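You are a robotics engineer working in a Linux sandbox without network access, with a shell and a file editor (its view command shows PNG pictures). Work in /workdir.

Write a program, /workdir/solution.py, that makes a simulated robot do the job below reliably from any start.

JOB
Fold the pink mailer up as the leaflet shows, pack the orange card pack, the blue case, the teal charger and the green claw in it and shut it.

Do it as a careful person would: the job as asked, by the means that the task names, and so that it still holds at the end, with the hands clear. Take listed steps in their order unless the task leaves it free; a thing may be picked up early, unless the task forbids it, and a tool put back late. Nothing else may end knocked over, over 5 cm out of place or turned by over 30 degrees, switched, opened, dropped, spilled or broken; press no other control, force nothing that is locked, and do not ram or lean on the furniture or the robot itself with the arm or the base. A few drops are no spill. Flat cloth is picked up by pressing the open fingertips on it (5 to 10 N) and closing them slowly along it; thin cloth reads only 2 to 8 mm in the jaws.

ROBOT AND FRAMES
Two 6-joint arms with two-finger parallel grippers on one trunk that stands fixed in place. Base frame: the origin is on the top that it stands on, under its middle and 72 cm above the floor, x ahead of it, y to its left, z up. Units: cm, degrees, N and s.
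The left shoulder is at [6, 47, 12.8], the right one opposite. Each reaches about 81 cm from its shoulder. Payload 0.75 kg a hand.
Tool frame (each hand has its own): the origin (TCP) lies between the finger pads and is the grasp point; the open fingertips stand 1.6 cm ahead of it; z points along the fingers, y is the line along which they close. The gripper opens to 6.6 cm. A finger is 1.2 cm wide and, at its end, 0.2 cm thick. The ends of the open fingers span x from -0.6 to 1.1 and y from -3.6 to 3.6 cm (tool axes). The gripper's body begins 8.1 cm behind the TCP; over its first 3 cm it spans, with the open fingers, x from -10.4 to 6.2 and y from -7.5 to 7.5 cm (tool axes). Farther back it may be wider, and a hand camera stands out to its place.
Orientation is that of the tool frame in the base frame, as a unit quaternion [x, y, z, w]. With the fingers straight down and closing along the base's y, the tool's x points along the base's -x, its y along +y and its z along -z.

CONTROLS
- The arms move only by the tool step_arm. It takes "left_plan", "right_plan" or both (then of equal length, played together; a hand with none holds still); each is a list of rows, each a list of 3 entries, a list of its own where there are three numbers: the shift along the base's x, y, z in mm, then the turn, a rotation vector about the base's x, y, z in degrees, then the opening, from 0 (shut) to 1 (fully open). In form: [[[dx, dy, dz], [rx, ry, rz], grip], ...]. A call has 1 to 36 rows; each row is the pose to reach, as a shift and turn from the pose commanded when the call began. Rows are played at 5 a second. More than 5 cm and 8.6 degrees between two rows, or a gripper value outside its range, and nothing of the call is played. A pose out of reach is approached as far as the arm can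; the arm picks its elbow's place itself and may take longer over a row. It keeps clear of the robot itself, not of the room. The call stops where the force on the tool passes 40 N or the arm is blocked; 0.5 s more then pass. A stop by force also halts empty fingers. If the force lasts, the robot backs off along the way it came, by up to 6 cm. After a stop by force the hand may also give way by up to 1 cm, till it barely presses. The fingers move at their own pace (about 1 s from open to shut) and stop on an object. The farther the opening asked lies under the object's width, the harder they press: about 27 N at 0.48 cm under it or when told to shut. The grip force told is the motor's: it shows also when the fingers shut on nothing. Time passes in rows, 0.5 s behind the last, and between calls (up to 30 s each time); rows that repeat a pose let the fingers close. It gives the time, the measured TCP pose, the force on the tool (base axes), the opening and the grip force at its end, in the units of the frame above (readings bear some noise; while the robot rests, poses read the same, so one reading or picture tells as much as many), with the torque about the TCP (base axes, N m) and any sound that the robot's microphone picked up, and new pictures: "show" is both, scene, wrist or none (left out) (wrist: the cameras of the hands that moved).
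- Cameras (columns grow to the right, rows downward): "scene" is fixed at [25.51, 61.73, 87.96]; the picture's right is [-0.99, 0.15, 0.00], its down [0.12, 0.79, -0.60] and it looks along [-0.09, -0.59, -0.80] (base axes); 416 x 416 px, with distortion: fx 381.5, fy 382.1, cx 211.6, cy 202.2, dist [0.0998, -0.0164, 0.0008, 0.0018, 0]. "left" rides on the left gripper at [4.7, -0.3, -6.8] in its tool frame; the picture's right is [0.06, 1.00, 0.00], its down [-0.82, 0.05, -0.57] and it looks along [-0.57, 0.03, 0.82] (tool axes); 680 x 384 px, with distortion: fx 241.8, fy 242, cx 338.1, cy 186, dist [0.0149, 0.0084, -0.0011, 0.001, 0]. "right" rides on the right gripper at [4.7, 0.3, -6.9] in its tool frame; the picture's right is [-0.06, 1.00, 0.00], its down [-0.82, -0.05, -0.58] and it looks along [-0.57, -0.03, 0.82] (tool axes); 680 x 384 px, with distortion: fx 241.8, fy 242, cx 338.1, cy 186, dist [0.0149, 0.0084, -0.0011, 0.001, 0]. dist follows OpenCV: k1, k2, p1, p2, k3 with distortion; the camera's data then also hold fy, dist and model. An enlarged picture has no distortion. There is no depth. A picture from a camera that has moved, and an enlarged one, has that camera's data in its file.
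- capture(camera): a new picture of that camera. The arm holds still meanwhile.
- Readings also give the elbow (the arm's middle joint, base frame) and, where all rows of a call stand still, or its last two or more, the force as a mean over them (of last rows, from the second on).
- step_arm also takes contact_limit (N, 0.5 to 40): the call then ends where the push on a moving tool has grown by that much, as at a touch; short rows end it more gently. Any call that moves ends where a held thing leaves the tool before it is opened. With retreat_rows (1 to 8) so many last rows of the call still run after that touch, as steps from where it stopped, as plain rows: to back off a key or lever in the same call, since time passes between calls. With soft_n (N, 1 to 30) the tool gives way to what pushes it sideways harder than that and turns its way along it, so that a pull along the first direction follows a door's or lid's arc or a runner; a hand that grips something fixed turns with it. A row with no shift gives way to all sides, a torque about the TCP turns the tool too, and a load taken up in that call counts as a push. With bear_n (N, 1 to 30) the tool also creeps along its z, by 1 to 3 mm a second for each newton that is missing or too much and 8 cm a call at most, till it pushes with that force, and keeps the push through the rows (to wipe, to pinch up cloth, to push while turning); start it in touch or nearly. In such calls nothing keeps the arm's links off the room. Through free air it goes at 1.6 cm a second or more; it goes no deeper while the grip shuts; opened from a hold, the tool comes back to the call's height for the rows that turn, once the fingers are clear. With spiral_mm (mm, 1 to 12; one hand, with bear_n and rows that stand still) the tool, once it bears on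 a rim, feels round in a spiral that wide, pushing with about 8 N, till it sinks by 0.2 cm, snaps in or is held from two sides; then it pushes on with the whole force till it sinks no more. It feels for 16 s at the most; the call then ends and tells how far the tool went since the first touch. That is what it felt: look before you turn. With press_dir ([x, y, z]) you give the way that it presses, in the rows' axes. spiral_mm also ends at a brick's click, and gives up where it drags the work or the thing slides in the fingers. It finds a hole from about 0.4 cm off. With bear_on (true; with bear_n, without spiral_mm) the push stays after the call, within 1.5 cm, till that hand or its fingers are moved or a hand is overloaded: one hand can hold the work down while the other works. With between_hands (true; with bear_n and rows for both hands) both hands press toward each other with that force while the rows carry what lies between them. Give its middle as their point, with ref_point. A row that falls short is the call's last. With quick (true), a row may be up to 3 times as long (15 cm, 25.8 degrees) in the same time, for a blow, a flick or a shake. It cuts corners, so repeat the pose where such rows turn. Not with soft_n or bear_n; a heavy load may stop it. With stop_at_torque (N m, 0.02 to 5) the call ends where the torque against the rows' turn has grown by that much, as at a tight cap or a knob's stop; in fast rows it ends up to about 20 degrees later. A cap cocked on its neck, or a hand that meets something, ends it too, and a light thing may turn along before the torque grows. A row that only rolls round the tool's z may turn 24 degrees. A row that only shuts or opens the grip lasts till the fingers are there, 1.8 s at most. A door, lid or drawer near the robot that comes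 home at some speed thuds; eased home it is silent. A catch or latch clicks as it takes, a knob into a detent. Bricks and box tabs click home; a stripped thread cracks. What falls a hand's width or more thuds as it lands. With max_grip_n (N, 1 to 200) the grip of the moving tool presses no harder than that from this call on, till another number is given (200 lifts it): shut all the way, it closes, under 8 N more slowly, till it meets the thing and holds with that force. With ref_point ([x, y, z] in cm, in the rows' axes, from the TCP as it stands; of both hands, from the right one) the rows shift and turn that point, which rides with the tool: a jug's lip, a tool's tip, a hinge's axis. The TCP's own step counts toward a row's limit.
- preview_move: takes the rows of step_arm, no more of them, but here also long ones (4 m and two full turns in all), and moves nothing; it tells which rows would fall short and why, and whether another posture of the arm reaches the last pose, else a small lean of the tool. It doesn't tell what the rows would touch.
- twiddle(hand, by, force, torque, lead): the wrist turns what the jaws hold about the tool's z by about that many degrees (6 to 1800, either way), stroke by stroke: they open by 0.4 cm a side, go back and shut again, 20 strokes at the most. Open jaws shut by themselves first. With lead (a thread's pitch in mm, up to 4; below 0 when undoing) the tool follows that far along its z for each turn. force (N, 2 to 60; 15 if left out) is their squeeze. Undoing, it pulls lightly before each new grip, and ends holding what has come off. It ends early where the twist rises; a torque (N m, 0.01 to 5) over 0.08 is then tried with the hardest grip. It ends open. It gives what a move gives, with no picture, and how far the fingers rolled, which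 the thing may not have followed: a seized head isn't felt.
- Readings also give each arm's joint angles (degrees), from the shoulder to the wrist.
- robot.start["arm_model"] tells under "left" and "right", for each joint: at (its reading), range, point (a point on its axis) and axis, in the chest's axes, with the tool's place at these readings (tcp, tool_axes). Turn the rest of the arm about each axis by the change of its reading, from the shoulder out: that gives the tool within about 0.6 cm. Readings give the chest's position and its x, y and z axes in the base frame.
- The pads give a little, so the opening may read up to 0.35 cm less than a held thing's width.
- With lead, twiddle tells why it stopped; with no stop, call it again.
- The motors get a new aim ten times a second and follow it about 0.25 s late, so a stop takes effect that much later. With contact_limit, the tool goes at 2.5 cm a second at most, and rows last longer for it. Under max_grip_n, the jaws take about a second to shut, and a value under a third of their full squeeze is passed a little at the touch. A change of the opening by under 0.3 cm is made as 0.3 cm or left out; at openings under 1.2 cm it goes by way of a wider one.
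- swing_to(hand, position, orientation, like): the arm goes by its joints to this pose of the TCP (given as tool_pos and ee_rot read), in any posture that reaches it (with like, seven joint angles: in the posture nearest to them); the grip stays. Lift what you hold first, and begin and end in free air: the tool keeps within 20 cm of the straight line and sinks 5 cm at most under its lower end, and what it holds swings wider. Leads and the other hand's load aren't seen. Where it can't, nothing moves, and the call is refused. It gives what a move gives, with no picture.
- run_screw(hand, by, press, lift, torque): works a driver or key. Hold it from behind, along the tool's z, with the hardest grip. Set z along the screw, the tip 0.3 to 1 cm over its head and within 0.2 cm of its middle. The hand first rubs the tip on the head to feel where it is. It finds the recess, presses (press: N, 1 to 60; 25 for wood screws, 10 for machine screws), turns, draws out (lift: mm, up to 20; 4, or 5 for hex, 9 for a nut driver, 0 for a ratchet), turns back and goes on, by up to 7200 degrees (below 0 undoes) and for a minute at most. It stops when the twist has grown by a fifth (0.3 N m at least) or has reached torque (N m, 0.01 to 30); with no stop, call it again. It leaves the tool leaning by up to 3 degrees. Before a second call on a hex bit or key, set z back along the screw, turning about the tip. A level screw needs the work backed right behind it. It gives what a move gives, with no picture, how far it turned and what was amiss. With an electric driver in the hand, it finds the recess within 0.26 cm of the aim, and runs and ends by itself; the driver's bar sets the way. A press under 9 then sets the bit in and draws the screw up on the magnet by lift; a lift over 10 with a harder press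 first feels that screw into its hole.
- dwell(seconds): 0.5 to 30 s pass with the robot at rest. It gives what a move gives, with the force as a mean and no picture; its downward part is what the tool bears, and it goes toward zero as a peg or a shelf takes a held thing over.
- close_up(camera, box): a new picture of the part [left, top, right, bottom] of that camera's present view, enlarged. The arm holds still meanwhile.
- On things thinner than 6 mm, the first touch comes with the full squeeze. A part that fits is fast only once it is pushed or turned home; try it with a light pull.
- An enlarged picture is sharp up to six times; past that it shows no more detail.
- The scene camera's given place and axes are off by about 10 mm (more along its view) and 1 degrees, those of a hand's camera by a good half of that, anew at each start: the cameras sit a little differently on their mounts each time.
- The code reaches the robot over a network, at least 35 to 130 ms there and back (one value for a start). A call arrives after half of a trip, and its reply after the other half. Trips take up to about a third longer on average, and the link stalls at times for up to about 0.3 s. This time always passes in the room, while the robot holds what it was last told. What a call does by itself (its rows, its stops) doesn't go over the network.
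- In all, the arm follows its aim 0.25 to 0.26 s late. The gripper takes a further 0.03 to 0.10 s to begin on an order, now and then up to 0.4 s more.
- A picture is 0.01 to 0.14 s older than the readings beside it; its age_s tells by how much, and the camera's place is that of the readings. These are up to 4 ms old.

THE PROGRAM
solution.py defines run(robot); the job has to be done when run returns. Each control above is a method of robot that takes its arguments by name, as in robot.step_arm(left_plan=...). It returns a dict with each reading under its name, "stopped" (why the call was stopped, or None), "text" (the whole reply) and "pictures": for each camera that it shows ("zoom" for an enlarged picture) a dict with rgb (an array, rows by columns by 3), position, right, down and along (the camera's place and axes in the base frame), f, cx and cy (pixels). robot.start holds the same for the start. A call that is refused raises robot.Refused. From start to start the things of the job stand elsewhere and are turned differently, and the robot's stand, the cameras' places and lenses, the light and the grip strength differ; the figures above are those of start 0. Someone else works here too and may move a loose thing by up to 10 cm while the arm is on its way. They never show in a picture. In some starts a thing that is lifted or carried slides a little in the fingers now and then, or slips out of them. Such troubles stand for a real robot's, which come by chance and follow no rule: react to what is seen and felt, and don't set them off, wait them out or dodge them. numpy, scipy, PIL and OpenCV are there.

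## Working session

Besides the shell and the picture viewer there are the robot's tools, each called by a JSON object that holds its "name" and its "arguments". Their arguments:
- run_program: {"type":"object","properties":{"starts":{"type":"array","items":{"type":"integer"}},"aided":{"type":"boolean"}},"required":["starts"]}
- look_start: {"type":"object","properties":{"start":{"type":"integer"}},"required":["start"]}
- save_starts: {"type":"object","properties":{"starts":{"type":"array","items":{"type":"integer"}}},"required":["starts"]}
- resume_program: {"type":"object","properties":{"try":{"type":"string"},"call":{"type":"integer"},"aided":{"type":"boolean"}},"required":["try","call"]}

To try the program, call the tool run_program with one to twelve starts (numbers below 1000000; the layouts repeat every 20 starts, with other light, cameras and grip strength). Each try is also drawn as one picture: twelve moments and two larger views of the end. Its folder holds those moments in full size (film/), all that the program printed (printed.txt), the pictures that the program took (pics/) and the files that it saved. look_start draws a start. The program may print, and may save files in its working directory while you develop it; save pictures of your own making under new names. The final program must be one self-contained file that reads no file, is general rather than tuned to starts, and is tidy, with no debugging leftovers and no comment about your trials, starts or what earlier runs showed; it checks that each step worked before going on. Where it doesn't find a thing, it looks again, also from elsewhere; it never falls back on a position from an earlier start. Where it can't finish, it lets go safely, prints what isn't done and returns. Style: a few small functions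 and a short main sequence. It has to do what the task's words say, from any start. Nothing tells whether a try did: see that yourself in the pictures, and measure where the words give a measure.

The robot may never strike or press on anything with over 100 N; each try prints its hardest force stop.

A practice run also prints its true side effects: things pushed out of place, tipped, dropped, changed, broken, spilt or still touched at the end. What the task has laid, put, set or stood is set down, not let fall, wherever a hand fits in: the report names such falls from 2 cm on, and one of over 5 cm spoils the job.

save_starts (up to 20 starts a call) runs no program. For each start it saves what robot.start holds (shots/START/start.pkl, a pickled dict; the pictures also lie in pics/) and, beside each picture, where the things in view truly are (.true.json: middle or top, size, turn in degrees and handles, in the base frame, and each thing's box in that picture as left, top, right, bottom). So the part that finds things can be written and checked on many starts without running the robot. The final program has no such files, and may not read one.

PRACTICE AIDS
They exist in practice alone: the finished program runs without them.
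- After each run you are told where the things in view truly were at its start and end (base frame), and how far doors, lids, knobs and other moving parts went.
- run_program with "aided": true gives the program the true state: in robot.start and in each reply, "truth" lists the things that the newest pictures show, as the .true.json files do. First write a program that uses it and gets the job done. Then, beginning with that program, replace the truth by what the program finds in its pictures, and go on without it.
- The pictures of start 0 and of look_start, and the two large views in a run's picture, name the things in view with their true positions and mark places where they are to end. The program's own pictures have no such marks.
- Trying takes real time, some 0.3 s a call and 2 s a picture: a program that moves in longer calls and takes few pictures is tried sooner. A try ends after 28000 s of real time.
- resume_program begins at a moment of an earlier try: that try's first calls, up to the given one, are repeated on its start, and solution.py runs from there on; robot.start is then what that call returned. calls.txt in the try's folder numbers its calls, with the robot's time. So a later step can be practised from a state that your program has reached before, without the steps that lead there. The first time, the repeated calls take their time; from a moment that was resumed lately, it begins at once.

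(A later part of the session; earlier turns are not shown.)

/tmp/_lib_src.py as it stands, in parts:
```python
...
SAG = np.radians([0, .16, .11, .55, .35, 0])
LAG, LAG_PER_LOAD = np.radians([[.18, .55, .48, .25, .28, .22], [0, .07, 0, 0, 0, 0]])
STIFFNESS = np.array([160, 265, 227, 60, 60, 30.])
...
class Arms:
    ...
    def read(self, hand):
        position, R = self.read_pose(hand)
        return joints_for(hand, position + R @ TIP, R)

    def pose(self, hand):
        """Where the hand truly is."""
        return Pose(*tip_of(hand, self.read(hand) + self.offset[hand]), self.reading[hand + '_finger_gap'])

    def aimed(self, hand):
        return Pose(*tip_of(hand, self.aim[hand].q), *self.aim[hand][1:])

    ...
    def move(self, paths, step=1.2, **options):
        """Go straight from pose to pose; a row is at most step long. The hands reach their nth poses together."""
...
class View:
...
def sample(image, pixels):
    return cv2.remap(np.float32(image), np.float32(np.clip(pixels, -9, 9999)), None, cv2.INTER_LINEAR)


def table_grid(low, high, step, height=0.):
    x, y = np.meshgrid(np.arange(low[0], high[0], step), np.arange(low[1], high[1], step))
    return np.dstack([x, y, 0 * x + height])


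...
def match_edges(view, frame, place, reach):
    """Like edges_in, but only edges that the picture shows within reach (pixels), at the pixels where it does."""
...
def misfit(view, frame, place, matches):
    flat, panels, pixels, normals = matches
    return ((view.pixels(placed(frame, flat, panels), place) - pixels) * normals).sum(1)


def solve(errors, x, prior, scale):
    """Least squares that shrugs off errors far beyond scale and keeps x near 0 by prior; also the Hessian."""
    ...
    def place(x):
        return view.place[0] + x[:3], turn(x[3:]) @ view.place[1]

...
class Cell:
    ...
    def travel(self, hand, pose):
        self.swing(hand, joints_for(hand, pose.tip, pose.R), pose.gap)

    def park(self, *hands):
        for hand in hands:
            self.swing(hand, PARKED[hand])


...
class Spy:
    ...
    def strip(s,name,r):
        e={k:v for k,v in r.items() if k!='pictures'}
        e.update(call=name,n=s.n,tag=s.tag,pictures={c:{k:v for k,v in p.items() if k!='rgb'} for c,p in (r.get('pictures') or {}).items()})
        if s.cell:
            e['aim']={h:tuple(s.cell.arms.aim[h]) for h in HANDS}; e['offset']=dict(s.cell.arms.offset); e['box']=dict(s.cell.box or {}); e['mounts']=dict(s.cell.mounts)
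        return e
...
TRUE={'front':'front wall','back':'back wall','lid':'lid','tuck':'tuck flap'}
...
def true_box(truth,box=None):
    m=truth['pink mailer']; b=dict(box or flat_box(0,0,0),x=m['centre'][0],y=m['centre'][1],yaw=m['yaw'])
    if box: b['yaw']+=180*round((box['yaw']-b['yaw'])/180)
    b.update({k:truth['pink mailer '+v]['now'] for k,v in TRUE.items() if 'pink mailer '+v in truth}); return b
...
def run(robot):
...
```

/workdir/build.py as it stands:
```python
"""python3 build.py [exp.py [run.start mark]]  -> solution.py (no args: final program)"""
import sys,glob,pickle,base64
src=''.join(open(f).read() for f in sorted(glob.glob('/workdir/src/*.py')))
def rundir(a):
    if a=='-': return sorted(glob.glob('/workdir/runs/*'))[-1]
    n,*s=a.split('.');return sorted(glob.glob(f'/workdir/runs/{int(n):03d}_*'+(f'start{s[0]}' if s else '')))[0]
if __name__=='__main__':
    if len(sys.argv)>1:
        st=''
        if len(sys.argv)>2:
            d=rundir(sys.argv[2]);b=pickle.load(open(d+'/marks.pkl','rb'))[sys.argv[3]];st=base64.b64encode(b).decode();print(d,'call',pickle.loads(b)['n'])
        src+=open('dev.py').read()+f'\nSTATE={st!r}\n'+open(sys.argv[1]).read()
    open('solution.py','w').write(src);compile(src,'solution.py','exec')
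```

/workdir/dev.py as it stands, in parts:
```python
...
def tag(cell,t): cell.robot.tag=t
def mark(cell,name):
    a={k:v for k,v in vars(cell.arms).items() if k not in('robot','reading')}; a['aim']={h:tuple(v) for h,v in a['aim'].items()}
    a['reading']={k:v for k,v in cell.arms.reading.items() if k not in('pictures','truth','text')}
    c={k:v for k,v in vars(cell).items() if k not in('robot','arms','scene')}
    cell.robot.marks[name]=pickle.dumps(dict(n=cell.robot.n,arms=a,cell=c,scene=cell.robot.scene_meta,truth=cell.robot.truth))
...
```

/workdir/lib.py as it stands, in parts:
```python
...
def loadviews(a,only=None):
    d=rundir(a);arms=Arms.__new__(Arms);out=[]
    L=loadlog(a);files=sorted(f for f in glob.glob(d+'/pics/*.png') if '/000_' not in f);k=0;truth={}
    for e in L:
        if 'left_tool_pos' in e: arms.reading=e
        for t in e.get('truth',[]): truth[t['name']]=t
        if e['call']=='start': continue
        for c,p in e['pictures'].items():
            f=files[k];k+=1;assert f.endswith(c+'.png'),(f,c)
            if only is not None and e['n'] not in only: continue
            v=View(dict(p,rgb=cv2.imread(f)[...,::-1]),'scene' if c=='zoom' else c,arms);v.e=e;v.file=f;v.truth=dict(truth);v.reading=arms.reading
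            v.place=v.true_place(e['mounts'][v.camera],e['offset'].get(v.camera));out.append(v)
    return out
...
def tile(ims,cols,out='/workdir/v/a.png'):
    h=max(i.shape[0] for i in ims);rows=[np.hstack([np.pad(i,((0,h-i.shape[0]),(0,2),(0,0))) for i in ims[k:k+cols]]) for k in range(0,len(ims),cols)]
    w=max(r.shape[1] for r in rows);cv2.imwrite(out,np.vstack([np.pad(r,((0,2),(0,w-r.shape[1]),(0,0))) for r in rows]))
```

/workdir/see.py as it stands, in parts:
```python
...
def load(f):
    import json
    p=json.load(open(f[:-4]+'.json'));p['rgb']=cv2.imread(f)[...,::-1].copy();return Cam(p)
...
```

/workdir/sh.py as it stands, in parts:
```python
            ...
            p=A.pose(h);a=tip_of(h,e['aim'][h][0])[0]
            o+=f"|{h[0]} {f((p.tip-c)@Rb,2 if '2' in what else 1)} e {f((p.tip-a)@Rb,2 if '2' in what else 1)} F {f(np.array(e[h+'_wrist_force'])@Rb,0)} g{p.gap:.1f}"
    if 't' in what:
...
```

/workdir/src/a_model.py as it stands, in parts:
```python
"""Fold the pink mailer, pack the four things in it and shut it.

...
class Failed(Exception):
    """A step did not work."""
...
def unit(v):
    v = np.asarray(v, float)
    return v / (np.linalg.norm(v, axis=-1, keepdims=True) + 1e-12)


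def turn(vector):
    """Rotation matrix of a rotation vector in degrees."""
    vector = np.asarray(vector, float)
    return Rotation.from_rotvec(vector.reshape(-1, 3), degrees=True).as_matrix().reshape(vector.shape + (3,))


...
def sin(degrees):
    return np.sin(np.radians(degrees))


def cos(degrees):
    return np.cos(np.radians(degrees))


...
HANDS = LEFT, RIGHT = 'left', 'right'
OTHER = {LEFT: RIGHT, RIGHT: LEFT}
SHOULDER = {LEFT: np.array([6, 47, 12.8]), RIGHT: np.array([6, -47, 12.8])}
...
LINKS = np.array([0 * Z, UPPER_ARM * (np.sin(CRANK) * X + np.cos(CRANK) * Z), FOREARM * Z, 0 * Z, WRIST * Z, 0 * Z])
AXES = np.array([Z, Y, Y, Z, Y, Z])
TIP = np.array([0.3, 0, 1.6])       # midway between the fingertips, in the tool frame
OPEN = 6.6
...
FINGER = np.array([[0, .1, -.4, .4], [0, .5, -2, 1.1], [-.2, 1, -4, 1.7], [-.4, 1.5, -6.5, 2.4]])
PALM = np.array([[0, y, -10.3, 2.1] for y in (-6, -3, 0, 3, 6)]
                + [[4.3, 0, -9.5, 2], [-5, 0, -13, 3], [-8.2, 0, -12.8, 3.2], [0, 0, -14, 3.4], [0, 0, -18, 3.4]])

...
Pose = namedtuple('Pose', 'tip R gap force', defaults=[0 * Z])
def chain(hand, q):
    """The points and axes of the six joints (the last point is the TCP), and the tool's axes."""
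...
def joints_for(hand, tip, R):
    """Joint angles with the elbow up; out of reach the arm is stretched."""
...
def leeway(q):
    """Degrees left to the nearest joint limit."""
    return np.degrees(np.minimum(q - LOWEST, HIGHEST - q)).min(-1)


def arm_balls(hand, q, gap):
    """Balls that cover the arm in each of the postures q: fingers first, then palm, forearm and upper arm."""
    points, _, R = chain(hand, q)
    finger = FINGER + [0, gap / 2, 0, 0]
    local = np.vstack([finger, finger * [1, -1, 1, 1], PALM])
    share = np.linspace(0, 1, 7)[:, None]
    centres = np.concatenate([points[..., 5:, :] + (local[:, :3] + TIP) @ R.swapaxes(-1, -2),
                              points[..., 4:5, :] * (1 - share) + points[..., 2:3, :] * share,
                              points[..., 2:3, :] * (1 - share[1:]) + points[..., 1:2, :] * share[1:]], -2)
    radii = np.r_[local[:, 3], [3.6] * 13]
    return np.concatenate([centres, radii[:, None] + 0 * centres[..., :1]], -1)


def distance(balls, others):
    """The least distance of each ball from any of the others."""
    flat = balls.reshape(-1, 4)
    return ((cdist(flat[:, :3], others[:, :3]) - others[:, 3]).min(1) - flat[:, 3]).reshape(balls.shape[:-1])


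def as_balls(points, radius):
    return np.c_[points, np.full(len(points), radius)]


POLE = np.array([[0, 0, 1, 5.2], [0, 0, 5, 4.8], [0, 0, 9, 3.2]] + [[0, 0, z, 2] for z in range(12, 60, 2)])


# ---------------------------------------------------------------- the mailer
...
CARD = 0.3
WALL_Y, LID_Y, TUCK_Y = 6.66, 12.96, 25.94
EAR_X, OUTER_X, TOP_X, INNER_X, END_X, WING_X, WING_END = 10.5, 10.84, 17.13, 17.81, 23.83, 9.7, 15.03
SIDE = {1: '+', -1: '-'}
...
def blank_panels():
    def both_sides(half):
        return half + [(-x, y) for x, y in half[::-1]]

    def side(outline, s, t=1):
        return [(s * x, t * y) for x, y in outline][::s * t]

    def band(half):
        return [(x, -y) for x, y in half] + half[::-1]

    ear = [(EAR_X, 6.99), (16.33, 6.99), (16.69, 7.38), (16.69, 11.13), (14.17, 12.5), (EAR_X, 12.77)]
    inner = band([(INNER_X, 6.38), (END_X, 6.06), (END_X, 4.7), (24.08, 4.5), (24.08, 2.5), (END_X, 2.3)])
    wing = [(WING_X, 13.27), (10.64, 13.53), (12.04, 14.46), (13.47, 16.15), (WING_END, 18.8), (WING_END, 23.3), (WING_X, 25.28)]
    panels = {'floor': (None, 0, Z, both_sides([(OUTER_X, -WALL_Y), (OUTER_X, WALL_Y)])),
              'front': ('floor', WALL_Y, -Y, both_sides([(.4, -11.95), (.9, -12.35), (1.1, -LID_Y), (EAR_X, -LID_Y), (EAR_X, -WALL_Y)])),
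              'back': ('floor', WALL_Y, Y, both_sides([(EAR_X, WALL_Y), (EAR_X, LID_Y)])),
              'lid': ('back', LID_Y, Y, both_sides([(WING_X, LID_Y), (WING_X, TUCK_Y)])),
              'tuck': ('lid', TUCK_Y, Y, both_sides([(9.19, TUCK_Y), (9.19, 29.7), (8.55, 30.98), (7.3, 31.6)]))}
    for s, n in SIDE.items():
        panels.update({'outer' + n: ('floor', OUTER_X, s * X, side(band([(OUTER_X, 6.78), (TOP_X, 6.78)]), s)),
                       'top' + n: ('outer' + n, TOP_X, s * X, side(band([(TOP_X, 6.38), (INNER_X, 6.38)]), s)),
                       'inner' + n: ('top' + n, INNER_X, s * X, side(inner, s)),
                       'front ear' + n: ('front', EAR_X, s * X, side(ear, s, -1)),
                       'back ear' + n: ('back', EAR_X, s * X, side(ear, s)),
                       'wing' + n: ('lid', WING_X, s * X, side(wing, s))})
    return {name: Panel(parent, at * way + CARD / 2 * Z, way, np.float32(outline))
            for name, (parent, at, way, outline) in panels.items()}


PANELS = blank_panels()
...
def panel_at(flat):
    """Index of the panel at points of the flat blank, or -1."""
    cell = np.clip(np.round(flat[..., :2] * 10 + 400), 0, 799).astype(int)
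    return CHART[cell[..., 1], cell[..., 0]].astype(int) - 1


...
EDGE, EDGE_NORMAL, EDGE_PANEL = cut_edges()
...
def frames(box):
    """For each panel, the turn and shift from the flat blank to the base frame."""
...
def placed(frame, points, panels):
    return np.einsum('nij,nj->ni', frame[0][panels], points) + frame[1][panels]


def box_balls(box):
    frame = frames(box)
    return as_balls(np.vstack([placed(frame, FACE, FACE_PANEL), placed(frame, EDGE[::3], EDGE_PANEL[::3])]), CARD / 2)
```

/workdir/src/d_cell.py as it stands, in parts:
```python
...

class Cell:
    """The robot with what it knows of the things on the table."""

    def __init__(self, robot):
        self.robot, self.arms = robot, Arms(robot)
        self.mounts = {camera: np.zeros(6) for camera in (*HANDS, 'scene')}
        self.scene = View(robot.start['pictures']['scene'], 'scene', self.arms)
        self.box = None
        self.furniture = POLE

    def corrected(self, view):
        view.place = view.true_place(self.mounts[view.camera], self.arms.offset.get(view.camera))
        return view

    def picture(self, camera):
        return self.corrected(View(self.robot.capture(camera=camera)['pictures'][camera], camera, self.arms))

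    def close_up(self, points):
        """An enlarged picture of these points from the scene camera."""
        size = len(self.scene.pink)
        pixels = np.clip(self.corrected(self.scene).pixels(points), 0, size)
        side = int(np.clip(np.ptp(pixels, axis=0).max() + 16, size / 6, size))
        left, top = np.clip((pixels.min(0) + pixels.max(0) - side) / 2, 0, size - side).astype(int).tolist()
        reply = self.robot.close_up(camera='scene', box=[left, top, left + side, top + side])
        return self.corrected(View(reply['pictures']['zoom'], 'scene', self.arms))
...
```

View /workdir/v/a.png

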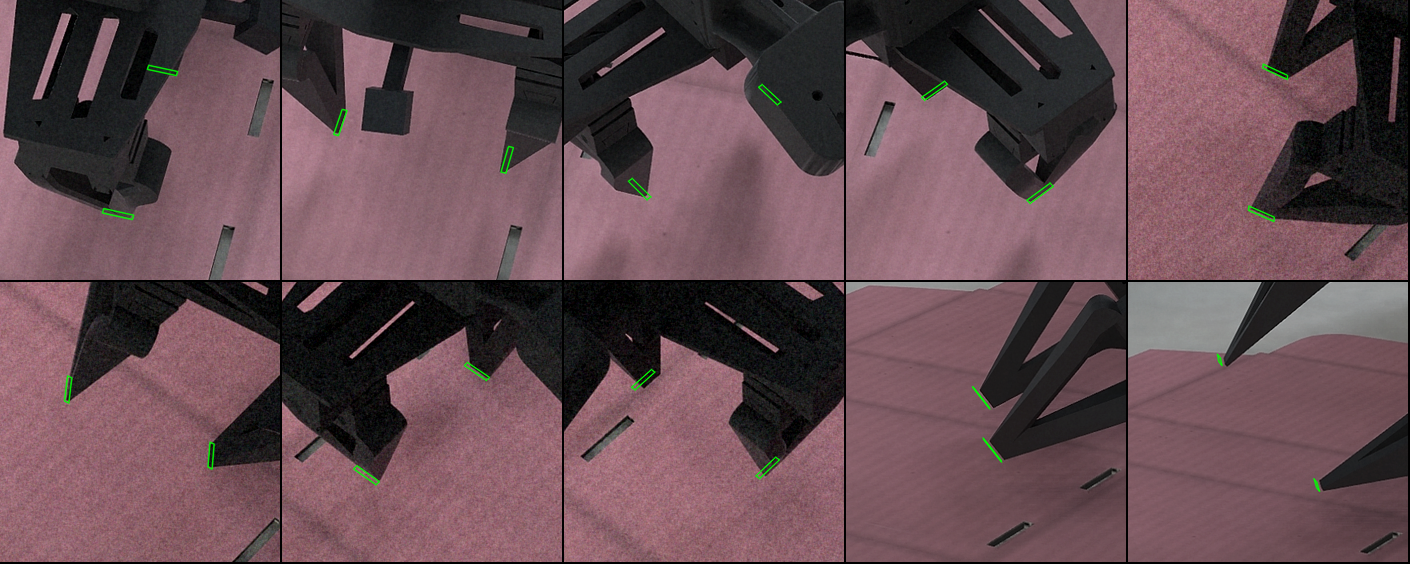

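```bash
cd /workdir && sed -i 's/(10.64, 13.53), (12.04, 14.46), (13.47, 16.15), (WING_END, 18.8)/(10.68, 13.46), (12.17, 14.33), (13.6, 16.06), (WING_END, 18.62)/' src/a_model.py && mkdir -p sim && cat > simlib.py <<'E'
"""my own MuJoCo model of the cell, with the robot's API (no pictures; truth in each reply)"""
import mujoco,os
def _v(a): return ' '.join('%.6g'%x for x in np.ravel(a))
CREASE={'front':21,'back':21,'lid':19.4,'tuck':18.4,'outer':13.3,'top':12.8,'inner':12.8,'front ear':5.8,'back ear':5.8,'wing':12}
SIZES={'orange card pack':(8.5,5.2,2),'blue case':(10.5,3.9,2),'green claw':(8,3.7,3.5),'teal charger':(3.4,4.2,2.2)}
class Sim:
    class Refused(Exception): pass
    TORQUE=.008;KEEP=.545;YIELD=np.radians(13);RANGE=(-60,178)
    def __init__(s,start,box=None):
        s.start=pickle.load(open(f'/workdir/shots/{start%20}/start.pkl','rb'))
        T={t['name']:t for c in('scene','left','right') for t in json.load(open(f'/workdir/shots/{start%20}/pics/000_{c}.true.json'))['things']}
        box=box or true_box(T);meshes=[]
        def mesh(name,pts,extra): meshes.append(f'<mesh name="{name}" vertex="{_v(np.array(pts)/100)}"/>');return f'<geom name="{name}" type="mesh" mesh="{name}" {extra}/>'
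        def cube(name,lo,hi,extra): lo,hi=np.minimum(lo,hi),np.maximum(lo,hi);return f'<geom name="{name}" type="box" pos="{_v((lo+hi)/200)}" size="{_v((hi-lo)/200)}" {extra}/>'
        def panel(n):
            p=PANELS[n];c='class="card"';o=p.outline
            if n=='floor':
                g='<freejoint name="floor"/>'+cube(n,(-9.92,-6.66,0),(9.92,6.66,.3),c)
                for sx in(1,-1):
                    g+=cube(f'floor.e{sx}',(sx*10.37,-6.66,0),(sx*10.84,6.66,.3),c)+''.join(cube(f'floor.{sx}{a}',(sx*9.92,a,0),(sx*10.37,b,.3),c) for a,b in((-6.66,-4.87),(-2.15,2.15),(4.87,6.66)))
            else:
                g=f'<joint name="{n}" pos="{_v(p.crease/100)}" axis="{_v(np.cross(p.outward,Z))}" range="{_v(s.RANGE)}" damping="{CREASE[n.strip("+-")]*.0002}" armature="2e-5"/>'
                if 'inner' in n:
                    sx=p.outward[0];o=o[abs(o[:,1])>5];g+=''.join(cube(f'{n}.tab{t}',(sx*23.7,t*2.5,.03),(sx*24.08,t*4.5,.27),c) for t in(1,-1))
                g+=mesh(n,[(x,y,z) for x,y in o for z in(0,.3)],c)
            pos=f'pos="{box["x"]/100} {box["y"]/100} 0" euler="0 0 {box["yaw"]}"' if n=='floor' else ''
            return f'<body name="{n}" {pos}>{g}'+''.join(panel(k) for k,q in PANELS.items() if q.parent==n)+'</body>'
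        def arm(h):
            x='';pos=SHOULDER[h];c=f'class="{h}"'
            for i in range(6):
                x+=f'<body pos="{_v(pos/100)}" gravcomp="1"><inertial pos="0 0 0" mass=".3" diaginertia="1e-3 1e-3 1e-3"/><joint name="{h}{i}" axis="{_v(AXES[i])}" damping="{STIFFNESS[i]*.08}" armature="{STIFFNESS[i]*5e-4}" frictionloss="{(LAG[i]+4*LAG_PER_LOAD[i])*STIFFNESS[i]}" solreffriction=".004 1" solimpfriction=".99 .99 .001"/>'
                if i in(1,2): x+=f'<geom name="{h} arm.{i}" type="capsule" fromto="0 0 0 {_v(LINKS[i]/100)}" size=".03" {c}/>'
                pos=LINKS[i]
            x+=f'<body pos="{_v(TIP/100)}" gravcomp="1">'+cube(h+' rail',(-2.2,-7.5,-11.5),(1.8,7.5,-9),c)+cube(h+' cam',(3.6,-1,-10.3),(5.9,1,-8),c)+cube(h+' block',(-10.7,-2.6,-15),(-2,2.6,-10.8),c)+cube(h+' motor',(-2.8,-3,-22),(2.3,3,-11),c)
            for t in(1,-1):
                pts=[(a,t*b,z) for z,xs,ys in((0,(-.6,.6),(0,.18)),(-5.6,(-2.8,2.2),(.45,2.4)),(-6.7,(-3.2,2.5),(.55,2.5)),(-8.8,(-2,1.6),(.6,2.5))) for a in xs for b in ys]
                x+=f'<body gravcomp="1"><inertial pos="0 0 0" mass=".08" diaginertia="1e-4 1e-4 1e-4"/><joint name="{h}f{t}" type="slide" axis="0 {t} 0" range="0 .033" damping="200" armature="1"/>'+mesh(f'{h} finger{"AB"[t<0]}',pts,c)+'</body>'
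            return x+'</body>'*7
        things=''.join(f'<body name="{n}" pos="{_v(np.array(T[n]["centre"])/100)}" euler="0 0 {T[n]["yaw"]}"><freejoint/><geom name="{n}" type="box" size="{_v(np.array(z)/200)}" mass="{.2 if "board" in n else .04}" rgba="{c} 1"/></body>' for (n,z),c in zip({**SIZES,'small work board':(16,32,.6)}.items(),('1 .5 0','0 .3 1','0 .7 0','0 .7 .7','.3 .3 .35')))
        b=T['small work board'];Rb=turn((b['yaw']-90)*Z);cb=np.array(b['centre'])*[1,1,0]
        body=f'<geom name="table" type="box" size=".4 .8 .01" pos="{_v((cb+Rb@[-19,-30,-1])/100)}" euler="0 0 {b["yaw"]-90}" rgba=".8 .8 .8 1"/><geom name="leaflet" type="box" size=".005 .21 .15" pos="{_v((cb+Rb@[-35,-30,15])/100)}" euler="0 0 {b["yaw"]-90}" rgba="1 1 .8 1" group="3"/><geom name="pole" type="cylinder" size=".048 .04" pos="0 0 .046"/><geom name="pole.2" type="cylinder" size=".016 .3" pos="0 0 .35" group="3"/>'+panel('floor')+arm(LEFT)+arm(RIGHT)+things
        act=''.join(f'<position joint="{h}{i}" kp="{STIFFNESS[i]}"/>' for h in HANDS for i in range(6))+''.join(f'<position joint="{h}f{t}" kp="11000" forcerange="-27 27"/>' for h in HANDS for t in(1,-1))
        s.m=m=mujoco.MjModel.from_xml_string(f'''<mujoco><option timestep=".002" cone="elliptic" impratio="10" integrator="implicitfast"><flag multiccd="enable"/></option>
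<default><geom friction=".4" solref=".005 1" solimp=".97 .995 .001"/><default class="card"><geom density="160" rgba=".9 .5 .6 1"/></default>
<default class="left"><geom friction="1" contype="2" conaffinity="5" rgba=".25 .25 .5 1" density="100"/></default><default class="right"><geom friction="1" contype="4" conaffinity="3" rgba=".25 .45 .25 1" density="100"/></default></default>
<asset>{"".join(meshes)}</asset><worldbody>{body}</worldbody><actuator>{act}</actuator><equality>{"".join(f'<joint joint1="{h}f1" joint2="{h}f-1" solref=".005 1"/>' for h in HANDS)}</equality></mujoco>''')
        s.d=d=mujoco.MjData(m);s.names=list(PANELS)[1:];J=[m.joint(n) for n in s.names];s.jid=[j.id for j in J];s.adr=[j.qposadr[0] for j in J]
        s.M=np.array([CREASE[n.strip('+-')] for n in s.names])*s.TORQUE;d.qpos[s.adr]=np.radians([box[n] for n in s.names]);s.rest=d.qpos[s.adr].copy();s.top=np.where(s.rest>.02,s.rest/s.KEEP+s.YIELD,0)
        s.qa={h:[m.joint(f'{h}{i}').qposadr[0] for i in range(6)] for h in HANDS};s.cmd={};s.grip={h:1 for h in HANDS};s.latched=set();s.film=[];s.touch={};s.shoot=None
        for k,h in enumerate(HANDS):
            s.cmd[h]=np.array(s.start[h+'_tool_pos']),Rotation.from_quat(s.start[h+'_ee_rot']).as_matrix();d.qpos[s.qa[h]]=d.ctrl[6*k:6*k+6]=s.ik(h,*s.cmd[h])
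            for t in(1,-1): d.joint(f'{h}f{t}').qpos=.033
        d.ctrl[12:]=.033;mujoco.mj_forward(m,d);s.start['truth']=s.truth()
    def ik(s,h,p,R):
        q=joints_for(h,p+R@TIP,R);pts,ax,_=chain(h,q);W=(8.8,pts[2],2),(5.9,pts[4],4),(8.8,(pts[4]+pts[5])/2,6)
        if leeway(q)<-4: s.touch['LIMIT '+h]=np.degrees(q).round()
        return q+SAG*sum(-w/100*np.cross(ax,at-pts)[:,2]*(np.arange(6)<j) for w,at,j in W)
    def creases(s):
        a=s.d.qpos[s.adr];s.top=np.maximum(s.top,a);s.rest=s.KEEP*np.maximum(s.top-s.YIELD,0)
        k=s.M/np.maximum(s.top-s.rest,s.YIELD);rest=s.rest.copy()
        for n in '+-':
            i=[s.names.index(w+n) for w in('outer','top','inner')]
            if n not in s.latched and abs(np.degrees(a[i].sum())-270)<3 and abs(np.degrees(a[i])-90).max()<12: s.latched.add(n);s.touch['click'+n]=0
            if n in s.latched: rest[i]=np.pi/2;k[i]=3
        s.m.jnt_stiffness[s.jid]=k;s.m.qpos_spring[s.adr]=rest
    def advance(s,goal,T):
        m,d=s.m,s.d;a=d.ctrl[:12].copy();n=round(T/.02);f=np.zeros(6);hard=False
        for i in range(n):
            d.ctrl[:12]=a+(goal-a)*(i+1)/n
            want=np.repeat([s.grip[h]*.033 if s.grip[h]>0 else -.0024 for h in HANDS],2);d.ctrl[12:]+=np.clip(want-d.ctrl[12:],-.0007,.0007)
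            s.creases();mujoco.mj_step(m,d,10)
            if i%3==0:
                tot={}
                for j in range(d.ncon):
                    g=sorted(m.geom(int(x)).name.split('.')[0] for x in d.contact[j].geom)
                    if any(x.startswith(('left','right','pole','leaflet')) for x in g) or ('small work board' in g and any(x in PANELS for x in g)):
                        mujoco.mj_contactForce(m,d,j,f);tot['/'.join(g)]=tot.get('/'.join(g),0)+f[0]
                for k,v in tot.items():
                    if v>.2: s.touch[k]=max(s.touch.get(k,0),round(v))
                    hard|=v>60
        if s.shoot and d.time>=s.shoot[0]: s.shoot[0]=d.time+s.shoot[1];s.film.append(s.render(*s.shoot[2:]))
        return hard
    def truth(s):
        o=[]
        for n,b in [('pink mailer','floor')]+[(n,n) for n in [*SIZES,'small work board']]:
            b=s.d.body(b);R=b.xmat.reshape(3,3);o.append(dict(name=n,centre=list(b.xpos*100),yaw=np.degrees(np.arctan2(R[1,0],R[0,0])),tilt=round(np.degrees(np.arccos(min(1,R[2,2]))))))
        return o+[dict(name='pink mailer '+TRUE[n],now=np.degrees(s.d.qpos[a])) for n,a in zip(s.names,s.adr)]
    def reply(s,stopped=None):
        r=dict(stopped=stopped,clock=s.d.time,truth=s.truth(),text='sound '+' '.join(f'{k}:{v}' for k,v in s.touch.items()).replace('left ','L').replace('right ','R').replace('finger','f') if s.touch else '');s.touch={}
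        for h in HANDS:
            pts,_,R=chain(h,s.d.qpos[s.qa[h]]);r.update({h+'_tool_pos':pts[5],h+'_ee_rot':Rotation.from_matrix(R).as_quat(),h+'_finger_gap':200*s.d.joint(h+'f1').qpos[0],h+'_wrist_force':0*Z})
        return r
    def step_arm(s,**kw):
        plans={h:kw[h+'_plan'] for h in HANDS if h+'_plan' in kw};base=dict(s.cmd);goal=s.d.ctrl[:12].copy()
        for rows in zip(*plans.values()):
            for h,(p,r,g) in zip(plans,rows):
                s.cmd[h]=base[h][0]+np.array(p)/10,turn(r)@base[h][1];k=HANDS.index(h);goal[6*k:6*k+6]=s.ik(h,*s.cmd[h]);s.grip[h]=g
            if s.advance(goal,.2): return s.reply('force')
        s.advance(goal,.4);return s.reply()
    def swing_to(s,hand,position,orientation): return s.step_arm(**{hand+'_plan':[[10*(position-s.cmd[hand][0]),[0,0,0],1]]})
    def dwell(s,seconds): s.advance(s.d.ctrl[:12].copy(),seconds);return s.reply()
    def render(s,at,az,el,size,n=260):
        """view of the point `at` of the box frame"""
        b=s.d.body('floor');Rb=turn(s.truth()[0]['yaw']*Z);c=b.xpos*[1,1,0]+Rb@at/100;w=Rb@[cos(az)*cos(el),sin(az)*cos(el),sin(el)];u=unit(np.cross(Z,w));v=np.cross(u,w)
        t=np.linspace(-.5,.5,n)*size/100;rays=unit(-w+u*t[None,:,None]+v*t[:,None,None]).reshape(-1,3);g=np.zeros(n*n,'i4');dist=np.zeros(n*n);nr=np.zeros(n*n*3)
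        mujoco.mj_multiRay(s.m,s.d,c+w,rays.ravel(),np.array([1,0,0,0,0,0],'u1'),1,-1,g,dist,nr,n*n,5)
        sh=.45+.55*abs(nr.reshape(-1,3)@unit(w+.6*Z+.5*u));im=(s.m.geom_rgba[g,2::-1]*sh[:,None]*255*(g>=0)[:,None]).reshape(n,n,3);g=s.m.geom_bodyid[g].reshape(n,n)
        im[1:,1:][(g[1:,1:]!=g[:-1,1:])|(g[1:,1:]!=g[1:,:-1])]*=.5;im=im.astype('u1');cv2.putText(im,'%.1f'%s.d.time,(2,12),0,.4,(0,255,255));return im
    def record(s,every,*view): s.shoot=[0,every,np.array(view[0],float),*view[1:]] if every else None
E
cat > simrun.py <<'E'
"""python3 simrun.py exp.py start"""
exec(open('/workdir/lib.py').read());exec(open('/workdir/simlib.py').read())
STATE='';SIM=True
exec(compile(open(sys.argv[1]).read(),sys.argv[1],'exec'))
sim=Sim(int(sys.argv[2]),globals().get('BOX'));os.chdir('/workdir/sim');t=time.time();run(sim);print('sim %.0f s in %.0f s'%(sim.d.time,time.time()-t))
if sim.film: tile([sim.film[int(i)] for i in np.unique(np.linspace(0,len(sim.film)-1,globals().get('FRAMES',15)).round())],5)
E
cat > e4.py <<'E'
def main(cell):
    cell.box=true_box(cell.robot.truth);sim.record(1,(0,0,5),-70,30,70)
    cell.park(RIGHT,LEFT)
    cell.travel(RIGHT,Pose(np.array([20,-10,5.]),turn(70*Z)@turn(150*Y),OPEN))
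    print(cell.arms.pose(RIGHT).tip)
E
python3 simrun.py e4.py 10
```

```text
[ 19.99 -10.01   4.94]
sim 6 s in 1 s
```

```bash
cd /workdir && python3 - <<'E'
import re
s=open('src/a_model.py').read()
old=s[s.index('def arm_balls'):s.index('def distance')]
new='''def hand_balls(tip, R, gap):
    """Balls that cover a hand (or one in each of several poses): eight for the fingers, then the rest."""
    finger = FINGER + [0, gap / 2, 0, 0]
    local = np.vstack([finger, finger * [1, -1, 1, 1], PALM])
    centres = tip[..., None, :] + local[:, :3] @ R.swapaxes(-1, -2)
    return np.concatenate([centres, local[:, 3:] + 0 * centres[..., :1]], -1)


def arm_balls(hand, q, gap):
    """Like hand_balls for the postures q, followed by balls for the forearm and the upper arm."""
    points, _, R = chain(hand, q)
    share = np.linspace(0, 1, 7)[1:, None]
    centres = np.concatenate([points[..., [a], :] * (1 - share) + points[..., [b], :] * share for a, b in ((4, 2), (2, 1))], -2)
    links = np.concatenate([centres, 3.6 + 0 * centres[..., :1]], -1)
    return np.concatenate([hand_balls(points[..., 5, :] + R @ TIP, R, gap), links], -2)


'''
s=s.replace(old,new).replace('[0, 0, -14, 3.4], [0, 0, -18, 3.4]])','[0, 0, -14, 3.4], [0, 0, -18, 3.4], [0, 0, -21.6, 3.6]])').replace('[[0, y, -10.3, 2.1] for y in (-6, -3, 0, 3, 6)]','[[-.2, y, -10.2, 2] for y in (-6, -3, 0, 3, 6)]')
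open('src/a_model.py','w').write(s)
s=open('src/d_cell.py').read()
s=s.replace("        self.furniture = POLE\n","""        self.furniture = POLE
        self.board = None

    def set_board(self, x, y, yaw):
        \"\"\"The board gives the lie of the workplace: its x runs to the table's edge, and the leaflet stands the other way.\"\"\"
        self.board = np.array([x, y, 0]), turn(yaw * Z)
        plate = as_balls(table_grid((-15, -7), (15.1, 7.1), 1).reshape(-1, 3) - .3 * Z, 1)
        load = as_balls(table_grid((-12, -3), (12.1, 3.1), 2).reshape(-1, 3) + 1.7 * Z, 2.5)
        leaflet = as_balls([[-LEAFLET_FROM_BOARD - 3, y, z] for y in range(-70, 71, 3) for z in range(0, 33, 3)], 3)
        local = np.vstack([plate, load, leaflet])
        self.furniture = np.vstack([POLE, np.c_[local[:, :3] @ self.board[1].T + self.board[0], local[:, 3]]])

    def inland(self, points):
        \"\"\"How far the points lie from the table's edge.\"\"\"
        return EDGE_FROM_BOARD - (points - self.board[0]) @ self.board[1][:, 0]
""").replace("class Cell:","EDGE_FROM_BOARD, LEAFLET_FROM_BOARD = 20, 30\n\n\nclass Cell:")
open('src/d_cell.py','w').write(s)
E
cat > src/e_plan.py <<'E'


# ---------------------------------------------------------------- one hand holds, the other works

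# Poses in the mailer's frame: paths that would each do the work, holds to choose from, and the creases' angles on the way.
Work = namedtuple('Work', 'paths holds stages')
Plan = namedtuple('Plan', 'place worker path hold')

PLACES = np.array([(x, y, yaw) for x in range(8, 41, 2) for y in range(-34, 35, 2) for yaw in range(-180, 180, 10)], float)
HOLD_FORCE = 10
SLOW = .5


def pointing(bearing, tilt, roll=0):
    """Tool axes, tilted from straight down toward the bearing. At roll 0 the fingertips are level, at 90 one is above the other."""
    return turn(bearing * Z) @ turn((180 - tilt) * Y) @ turn(roll * Z)


def place_of(box):
    return np.array([box['x'], box['y'], box['yaw']])


def at_place(place, pose):
    """A pose of the mailer's frame in the base frame, for one place of the mailer or many."""
    R = turn(place[..., 2:] * Z)
    return Pose(R @ pose.tip + place * [1, 1, 0], R @ pose.R, pose.gap, R @ pose.force)


def shaped(box, *changes):
    """The mailer in its own frame, with some creases at other angles."""
    return {**box, 'x': 0, 'y': 0, 'yaw': 0, **{name: angle for change in changes for name, angle in change.items()}}


def presses(spots, gap=OPEN):
    """Poses with both fingertips on the flat card around one of the spots, both on the same panel."""
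    poses = [Pose(np.array([x, y, CARD + .6 * sin(tilt)]), pointing(bearing, tilt), gap)
             for x, y in spots for tilt in (5, 20, 35, 48) for bearing in range(0, 360, 20)]
    return [p for p in poses if np.ptp(panel_at(p.tip + np.outer([-1, 0, 1], p.R[:, 1]) * (gap / 2 + .9))) == 0]


def above(pose, height=3):
    return Pose(pose.tip + height * Z, pose.R, pose.gap)


def clear_places(cell, places, shapes):
    """How much room the mailer has at each place, from the things around it and from falling off the table."""
    grid = table_grid((-40, -80), (80, 80), 1.)
    low = np.vstack([cell.furniture[cell.furniture[:, 2] < 2], as_balls([SHOULDER[hand] for hand in HANDS], 7)]) * [1, 1, 0, 1]
    room = distance(as_balls(grid.reshape(-1, 3), 0), low).reshape(grid.shape[:2])
    outline = np.unique(np.vstack([placed(frames(shape), EDGE, EDGE_PANEL)[::7, :2].round() for shape in shapes]), axis=0)
    points = outline @ turn(places[:, 2:] * Z)[:, :2, :2].swapaxes(1, 2) + places[:, None, :2]
    corners = np.c_[PANELS['floor'].outline, np.zeros(4)] @ turn(places[:, 2:] * Z).swapaxes(1, 2) + places[:, None] * [1, 1, 0]
    return np.minimum(sample(room, points - grid[0, 0, :2]).min(1), cell.inland(corners).min(1) + 2)


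def strain(cell, hand, poses, places):
    """For each place of the mailer, how awkward the poses are for this arm; infinite where it cannot take them."""
    cost, left, before = np.zeros(len(places)), np.arange(len(places)), None
    for pose in poses:
        there = at_place(places[left], pose)
        q = joints_for(hand, there.tip, there.R)
        fine = (leeway(q) > 2) & ((there.tip[:, 2] > 3) | (cell.inland(there.tip) > 3.5))
        if before is not None:
            fine &= abs(q - before).max(1) < 2
        awkward = np.maximum(0, 1 - leeway(q) / 25) ** 2 + np.maximum(0, abs(q[:, 3]) - 1.4) ** 2 + np.maximum(0, 1.1 - q[:, 2]) * 2
        cost[left] = np.where(fine, np.maximum(cost[left], awkward), np.inf)
        left, before = left[fine], q[fine]
    return cost


def swept(path):
    return np.vstack([hand_balls(*pose[:3]) for pose in path])


def arms_fit(cell, plan, card):
    """Whether both arms keep off the room, each other and (behind the hands) the mailer."""
    card = np.c_[card[:, :3] @ turn(plan.place[2] * Z).T + plan.place * [1, 1, 0], card[:, 3]]
    found = []
    for hand, poses in (plan.worker, plan.path[::2]), (OTHER[plan.worker], [plan.hold]):
        poses = [at_place(plan.place, pose) for pose in poses]
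        q = joints_for(hand, np.array([p.tip for p in poses]), np.array([p.R for p in poses]))
        balls = arm_balls(hand, q, max(p.gap for p in poses))
        if (distance(balls[:, 8:], np.vstack([cell.furniture, BASES[OTHER[hand]]])).min() < 1 or distance(balls[:, :8], cell.furniture).min() < .3
                or distance(balls[:, :19], BASES[hand]).min() < 1 or distance(balls[:, 19:], card).min() < 1):
            return False
        found.append(balls.reshape(-1, 4))
    return distance(*found).min() > 1


def choose(cell, work):
    """Where the mailer should lie for this work, and which hand takes which path and hold."""
    shapes = [shaped(cell.box)] + [shaped(cell.box, stage) for stage in work.stages]
    card = np.unique(np.vstack([box_balls(shape) for shape in shapes]).round(1), axis=0)
    raised = np.vstack([card[card[:, 2] > .4], [0, 0, -9, 0]])
    holds = [hold for hold in work.holds if distance(hand_balls(*hold[:3]), raised).min() > .5]
    now = place_of(cell.box)
    places = np.vstack([now, PLACES])
    room = clear_places(cell, places, shapes)
    room[0] += 1.2
    places, room = places[room > 2], room[room > 2]
    places[:, 2] = now[2] + (places[:, 2] - now[2] + 180) % 360 - 180
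    way = np.linalg.norm((places - now) * [1, 1, .3], axis=1)
    effort = .5 * (way > 1e-6) + .025 * way + .1 * np.maximum(0, 4 - room)
    options = []
    for worker in HANDS:
        costs = np.array([effort + strain(cell, worker, path, places) for path in work.paths])
        best = np.argsort(costs.min(0))[:600]
        holding = np.array([strain(cell, OTHER[worker], [hold], places[best]) + .5 * (1 + hold.R[2, 2]) for hold in holds])
        for path, cost in zip(work.paths, costs[:, best]):
            apart = distance(np.array([hand_balls(*hold[:3]) for hold in holds]), swept(path)).min(1)
            total = cost + holding + np.where(apart > 1, .1 * np.maximum(0, 4 - apart), np.inf)[:, None]
            options += [(total[h, p], Plan(places[best[p]], worker, path, holds[h]))
                        for p, h in enumerate(total.argmin(0)) if np.isfinite(total[h, p])]
    for _, plan in sorted(options, key=lambda option: option[0])[:500]:
        if arms_fit(cell, plan, raised):
            return plan
    raise Failed('no place on the table suits this step')


def press(cell, hand, hold):
    """Hold the mailer down with this hand."""
    pose = at_place(place_of(cell.box), hold)
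    cell.travel(hand, above(pose))
    cell.arms.move({hand: [above(pose, .6), pose, pose._replace(force=-HOLD_FORCE * Z)]}, SLOW)


def let_go(cell, hand):
    pose = cell.arms.aimed(hand)
    cell.arms.move({hand: [above(pose, 0), above(pose)]})


def slide_way(cell, start, goal):
    """Places of the mailer that lead from start to goal without bumping into anything."""
    random, ways = np.random.default_rng(0), []
    for spread in np.linspace(0, 1, 60):
        between = (start + goal) / 2 + spread * random.normal(0, [8, 8, 20])
        share = np.linspace(0, 1, 13)[:, None]
        ways.append((1 - share) ** 2 * start + 2 * share * (1 - share) * between + share ** 2 * goal)
    room = clear_places(cell, np.vstack(ways), [shaped(cell.box)]).reshape(len(ways), -1)
    return ways[(np.minimum(room, 2.5).sum(1) - np.linspace(0, 1, len(ways))).argmax()]


def slide(cell, goal):
    """Slide the mailer to a place with two fingertips on its floor, changing hands or grip as often as needed."""
    for _ in range(6):
        if (abs(place_of(cell.box) - goal) < [1, 1, 3]).all():
            return
        way, card = slide_way(cell, place_of(cell.box), goal), box_balls(shaped(cell.box))
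        raised, options = np.vstack([card[card[:, 2] > .4], [0, 0, -9, 0]]), []
        for hold in presses([(-4, 0), (0, 0), (4, 0)]):
            if distance(hand_balls(*hold[:3]), raised).min() < .5:
                continue
            for hand in HANDS:
                there = at_place(way, hold)
                q = joints_for(hand, there.tip, there.R)
                balls, cost = arm_balls(hand, q, hold.gap), strain(cell, hand, [hold], way)
                local = np.dstack([(balls[..., :3] - way[:, None] * [1, 1, 0]) @ turn(way[:, 2:] * Z), balls[..., 3]])
                fine = np.isfinite(cost) & (abs(np.diff(q, axis=0, prepend=q[:1])).max(1) < 1)
                if fine[0]:
                    fine &= (distance(balls, cell.furniture).min(1) > 1.5) & (distance(local[:, 19:], raised).min(1) > 1)
                    count = np.r_[fine, False].argmin()
                    options.append((count - cost[:count].max(initial=0) - (1 + hold.R[2, 2]), count, hand, hold))
        _, count, hand, hold = max(options, key=lambda option: option[0], default=(0, 0, None, None))
        if count < 2:
            raise Failed('neither hand can slide the mailer')
        cell.park(OTHER[hand])
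        press(cell, hand, hold)
        cell.arms.move({hand: [at_place(place, hold._replace(force=-HOLD_FORCE * Z)) for place in way[1:count]]})
        cell.box.update(zip(('x', 'y', 'yaw'), way[count - 1]))
        let_go(cell, hand)
        look(cell)


def perform(cell, work):
    plan = choose(cell, work)
    slide(cell, plan.place)
    holder = OTHER[plan.worker]
    hold = at_place(place_of(cell.box), plan.hold)
    if distance(arm_balls(holder, joints_for(holder, hold.tip, hold.R), OPEN), cell.arms.balls(plan.worker)).min() < 4:
        cell.park(plan.worker)
    press(cell, holder, plan.hold)
    look(cell)
    path = [at_place(place_of(cell.box), pose) for pose in plan.path]
    cell.travel(plan.worker, path[0])
    stroke(cell, plan.worker, path[1:])
    let_go(cell, holder)
    look(cell)


def stroke(cell, hand, path):
    cell.arms.move({hand: path})
E
cat > src/f_fold.py <<'E'


# ---------------------------------------------------------------- the folds

def bearing_of(v):
    return np.degrees(np.arctan2(v[1], v[0]))


def lower_finger(point, R, gap, force=0 * Z):
    """The pose that puts the end of the lower finger at the point."""
    return Pose(point + R[:, 1] * np.sign(R[2, 1]) * (gap / 2 + .18), R, gap, force)


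def around(name, radius, angle, offset):
    """A point on a circle round the crease of a panel that hangs on flat card; offset is along the crease."""
    panel = PANELS[name]
    return panel.crease + radius * (cos(angle) * panel.outward + sin(angle) * Z) + offset * abs(np.cross(panel.outward, Z))


def prying(name, length, offset, R, angle=48):
    """A fingertip on the table butts the flap's edge, lifts it by friction and lets it spring back."""
    out = PANELS[name].outward
    edge = around(name, length, 0, offset) * [1, 1, 0]
    corner = .6 * abs(R[:, 0] @ out) * out + .14 * out
    points = [(edge + 1.2 * out + 2.5 * Z, 0 * Z), (edge + 1.2 * out + .5 * Z, 0 * Z), (edge + .9 * out, -3 * Z),
              (edge + .3 * out, -3 * Z), (edge - .25 * out, -2 * Z - 4 * out)]
    points += [(around(name, length - .25, a, offset) - CARD / 2 * Z, -4 * (cos(a) * out + sin(a) * Z))
               for a in np.linspace(0, angle, 6)[1:]]
    points += [(around(name, length + 2, angle - 5, offset), 0 * Z)]
    return [lower_finger(point + corner, R, OPEN, force) for point, force in points]


def tools_at(name, tilt, swings=(0, -25, 25)):
    """Tool axes that point at a flap from outside, one finger above the other."""
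    return [pointing(bearing_of(-PANELS[name].outward) + swing, tilt, roll) for swing in swings for roll in (90, -90)]


def pry_wing(side):
    name = 'wing' + SIDE[side]
    return Work([prying(name, WING_END - WING_X, 21, R) for R in tools_at(name, 38)],
                presses([(x * side, 21) for x in (-4, 0, 4)]), [{name: 48}])


def swing_back_wall(side, start, end):
    """A fingertip behind the wing carries the lid, and with it the back wall, round the wall's crease."""
    paths = []
    for R in tools_at('wing' + SIDE[side], 45, (0,)):
        def point(angle, x):
            return around('back', 13.5, angle, side * x)
        first = max(start - 16, 1.2)
        points = [point(first, 17.5) + 2 * Z, point(first, 17), point(first, 13.9), point(first + 3, 13.4)]
        points += [point(a, np.interp(a, [120, 170], [13.2, 9])) for a in np.linspace(first, end, 10)[1:]]
        last = points[-1]
        points += [last + 2 * Z + side * 2 * X, last + 4 * Z + side * 12 * X] if end > 150 else [last + side * 6 * X + Z]
        paths.append([Pose(p, R, 0) for p in points])
    holds = presses([(-side * 20.8, 0)]) if end > 150 else presses([(x * side, -1) for x in (-5, -2, 1)])
    return Work(paths, holds, [{'back': a} for a in np.linspace(start, end, 8)])


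def pry_front():
    return Work([prying('front', LID_Y - WALL_Y, x, R) for x in (-4, 4) for R in tools_at('front', 38)],
                presses([(x, 1) for x in (-5, 0, 5)]), [{'front': 48}])


def crease_front(start):
    paths = []
    for R in tools_at('front', 35, (0, -30, 30)):
        for x in -6, 6:
            first = max(start - 25, 2)
            path = [lower_finger(around('front', 8, first, x) + h * Z, R, OPEN) for h in (2, 0)]
            path += [lower_finger(around('front', 4.8, a, x), R, np.interp(a, [60, 130], [OPEN, 1.5])) for a in np.linspace(first, 174, 12)]
            path += [path[-1]._replace(force=-6 * Z)] * 3
            path += [lower_finger(around('front', r, a, x), R, 1.5) for r, a in ((5, 150), (5.5, 125), (6.5, 100), (9, 85))]
            paths.append(path)
    return Work(paths, presses([(x, 3.4) for x in (-6, -3, 3, 6)], 4), [{'front': a} for a in (45, 90, 135, 175)])


def fold_ear(wall, side, start, end=160):
    """A fingertip sweeps the ear round, low down so that its wall gives way little."""
    t, paths = 1 if wall == 'back' else -1, []
    for roll in 90, -90:
        def pose(angle, radius, height):
            lean = np.interp(angle, [0, 70], [8, -42])
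            R = pointing(bearing_of([-side * cos(lean), -t * sin(lean)]), np.interp(angle, [20, 90], [46, 35]), roll)
            return Pose(np.array([side * (EAR_X + radius * cos(angle)), t * (WALL_Y - radius * sin(angle)), height]), R, 0)
        path = [pose(start - 30, 8, 5), pose(start - 30, 5, 2.4)]
        path += [pose(a, 4.6, 2.4) for a in np.linspace(start - 10, end, 9)]
        paths.append(path + [pose(end - 40, 4.8, 3), pose(end - 70, 5.5, 5), pose(end - 80, 6.5, 9)])
    return Work(paths, presses([(-side * x, 0) for x in (3, 6)]), [{f'{wall} ear{SIDE[side]}': a} for a in (45, 90, 135, end)])
E
cat >> dev.py <<'E'
def true_board(truth):
    b=truth['small work board'];d=np.array(truth['teal charger']['centre'])-truth['orange card pack']['centre'];yaw=b['yaw']-90
    return b['centre'][0],b['centre'][1],yaw+(180 if d@turn(yaw*Z)[:,0]<0 else 0)
def aided_look(cell,*a,**k):
    if globals().get('SIM'): cell.box=true_box(cell.robot.truth,cell.box);return
    t=true_box(cell.robot.truth,cell.box);R,d=cell.gauge
    t['x'],t['y'],_=turn(R*Z)@[t['x'],t['y'],0]+d;t['yaw']+=R;cell.box=t
    views=[cell.close_up(box_balls(t)[:,:3])]
    x=np.zeros(3);bx=lambda x:dict(t,x=t['x']+x[0],y=t['y']+x[1],yaw=t['yaw']+x[2])
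    for reach in 5,3,3:
        m=[match_edges(v,frames(bx(x)),v.place,reach) for v in views]
        x,_=solve(lambda x:np.concatenate([misfit(v,frames(bx(x)),v.place,k) for v,k in zip(views,m)]),x,np.array([.2,.2,.5]),reach/6)
    cell.box=bx(x)
def set_gauge(cell):
    t=true_box(cell.robot.truth,cell.box);cell.gauge=0,np.array([cell.box['x']-t['x'],cell.box['y']-t['y'],0])
def fine_stroke(every):
    def stroke(cell,hand,path):
        t=cell.robot.tag;tag(cell,cell.robot.op+' '+hand[0])
        for i in range(0,len(path),every): cell.arms.move({hand:path[i:i+every]})
        tag(cell,t)
    return stroke
def angles(cell):
    b=true_box(cell.robot.truth,cell.box)
    return ' '.join(f"{k}:{v:.0f}" for k,v in b.items() if abs(v)>1.5)
def do(cell,name,work):
    cell.robot.op=name;perform(cell,work);mark(cell,name);print(cell.robot.n,name,'>',angles(cell))
_choose=choose
def choose(cell,work):
    t=time.time();p=_choose(cell,work)
    if globals().get('SIM'): print('   plan',p.place,p.worker,[i for i,q in enumerate(work.paths) if q is p.path],'hold',p.hold.tip[:2],p.hold.R[:,2],'%.1fs'%(time.time()-t))
    return p
E
python3 - <<'E'
s=open('/workdir/src/a_model.py').read()
s=s.replace("range(12, 60, 2)])\n","range(12, 60, 2)])\nBASES = {hand: np.array([[x, y, 3, 8], [x, y, 11, 6], [x - 12, y, 2, 6]]) for hand, (x, y, _) in SHOULDER.items()}\n")
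open('/workdir/src/a_model.py','w').write(s)
E
cat > e4.py <<'E'
look=aided_look;stroke=fine_stroke(3)
def main(cell):
    cell.box=true_box(cell.robot.truth);cell.set_board(*true_board(cell.robot.truth))
    cell.park(RIGHT,LEFT)
    do(cell,'prywing',pry_wing(-1))
    do(cell,'raise',swing_back_wall(-1,0,112))
    do(cell,'over',swing_back_wall(-1,cell.box['back'],176))
    do(cell,'pryfront',pry_front())
    do(cell,'front',crease_front(cell.box['front']))
    for s in(-1,1):
        for w in('front','back'): do(cell,w+SIDE[s],fold_ear(w,s,0))
E
python3 simrun.py e4.py 10
```

```text
   plan [ 26. -10. 130.] right [4] hold [ 4. 21.] [-0.37  0.64 -0.67] 0.5s
43 prywing > wing-:16 x:27 y:-9 yaw:121
   plan [ 26. -10. 130.] right [0] hold [ 5. -1.] [-0.13  0.73 -0.67] 0.4s
83 raise > wing-:17 x:26 y:-9 yaw:120
choose:740 < choose:983 < perform:798 < do:980 < main:7 Failed('no place on the table suits this step')
sim 147 s in 26 s
```

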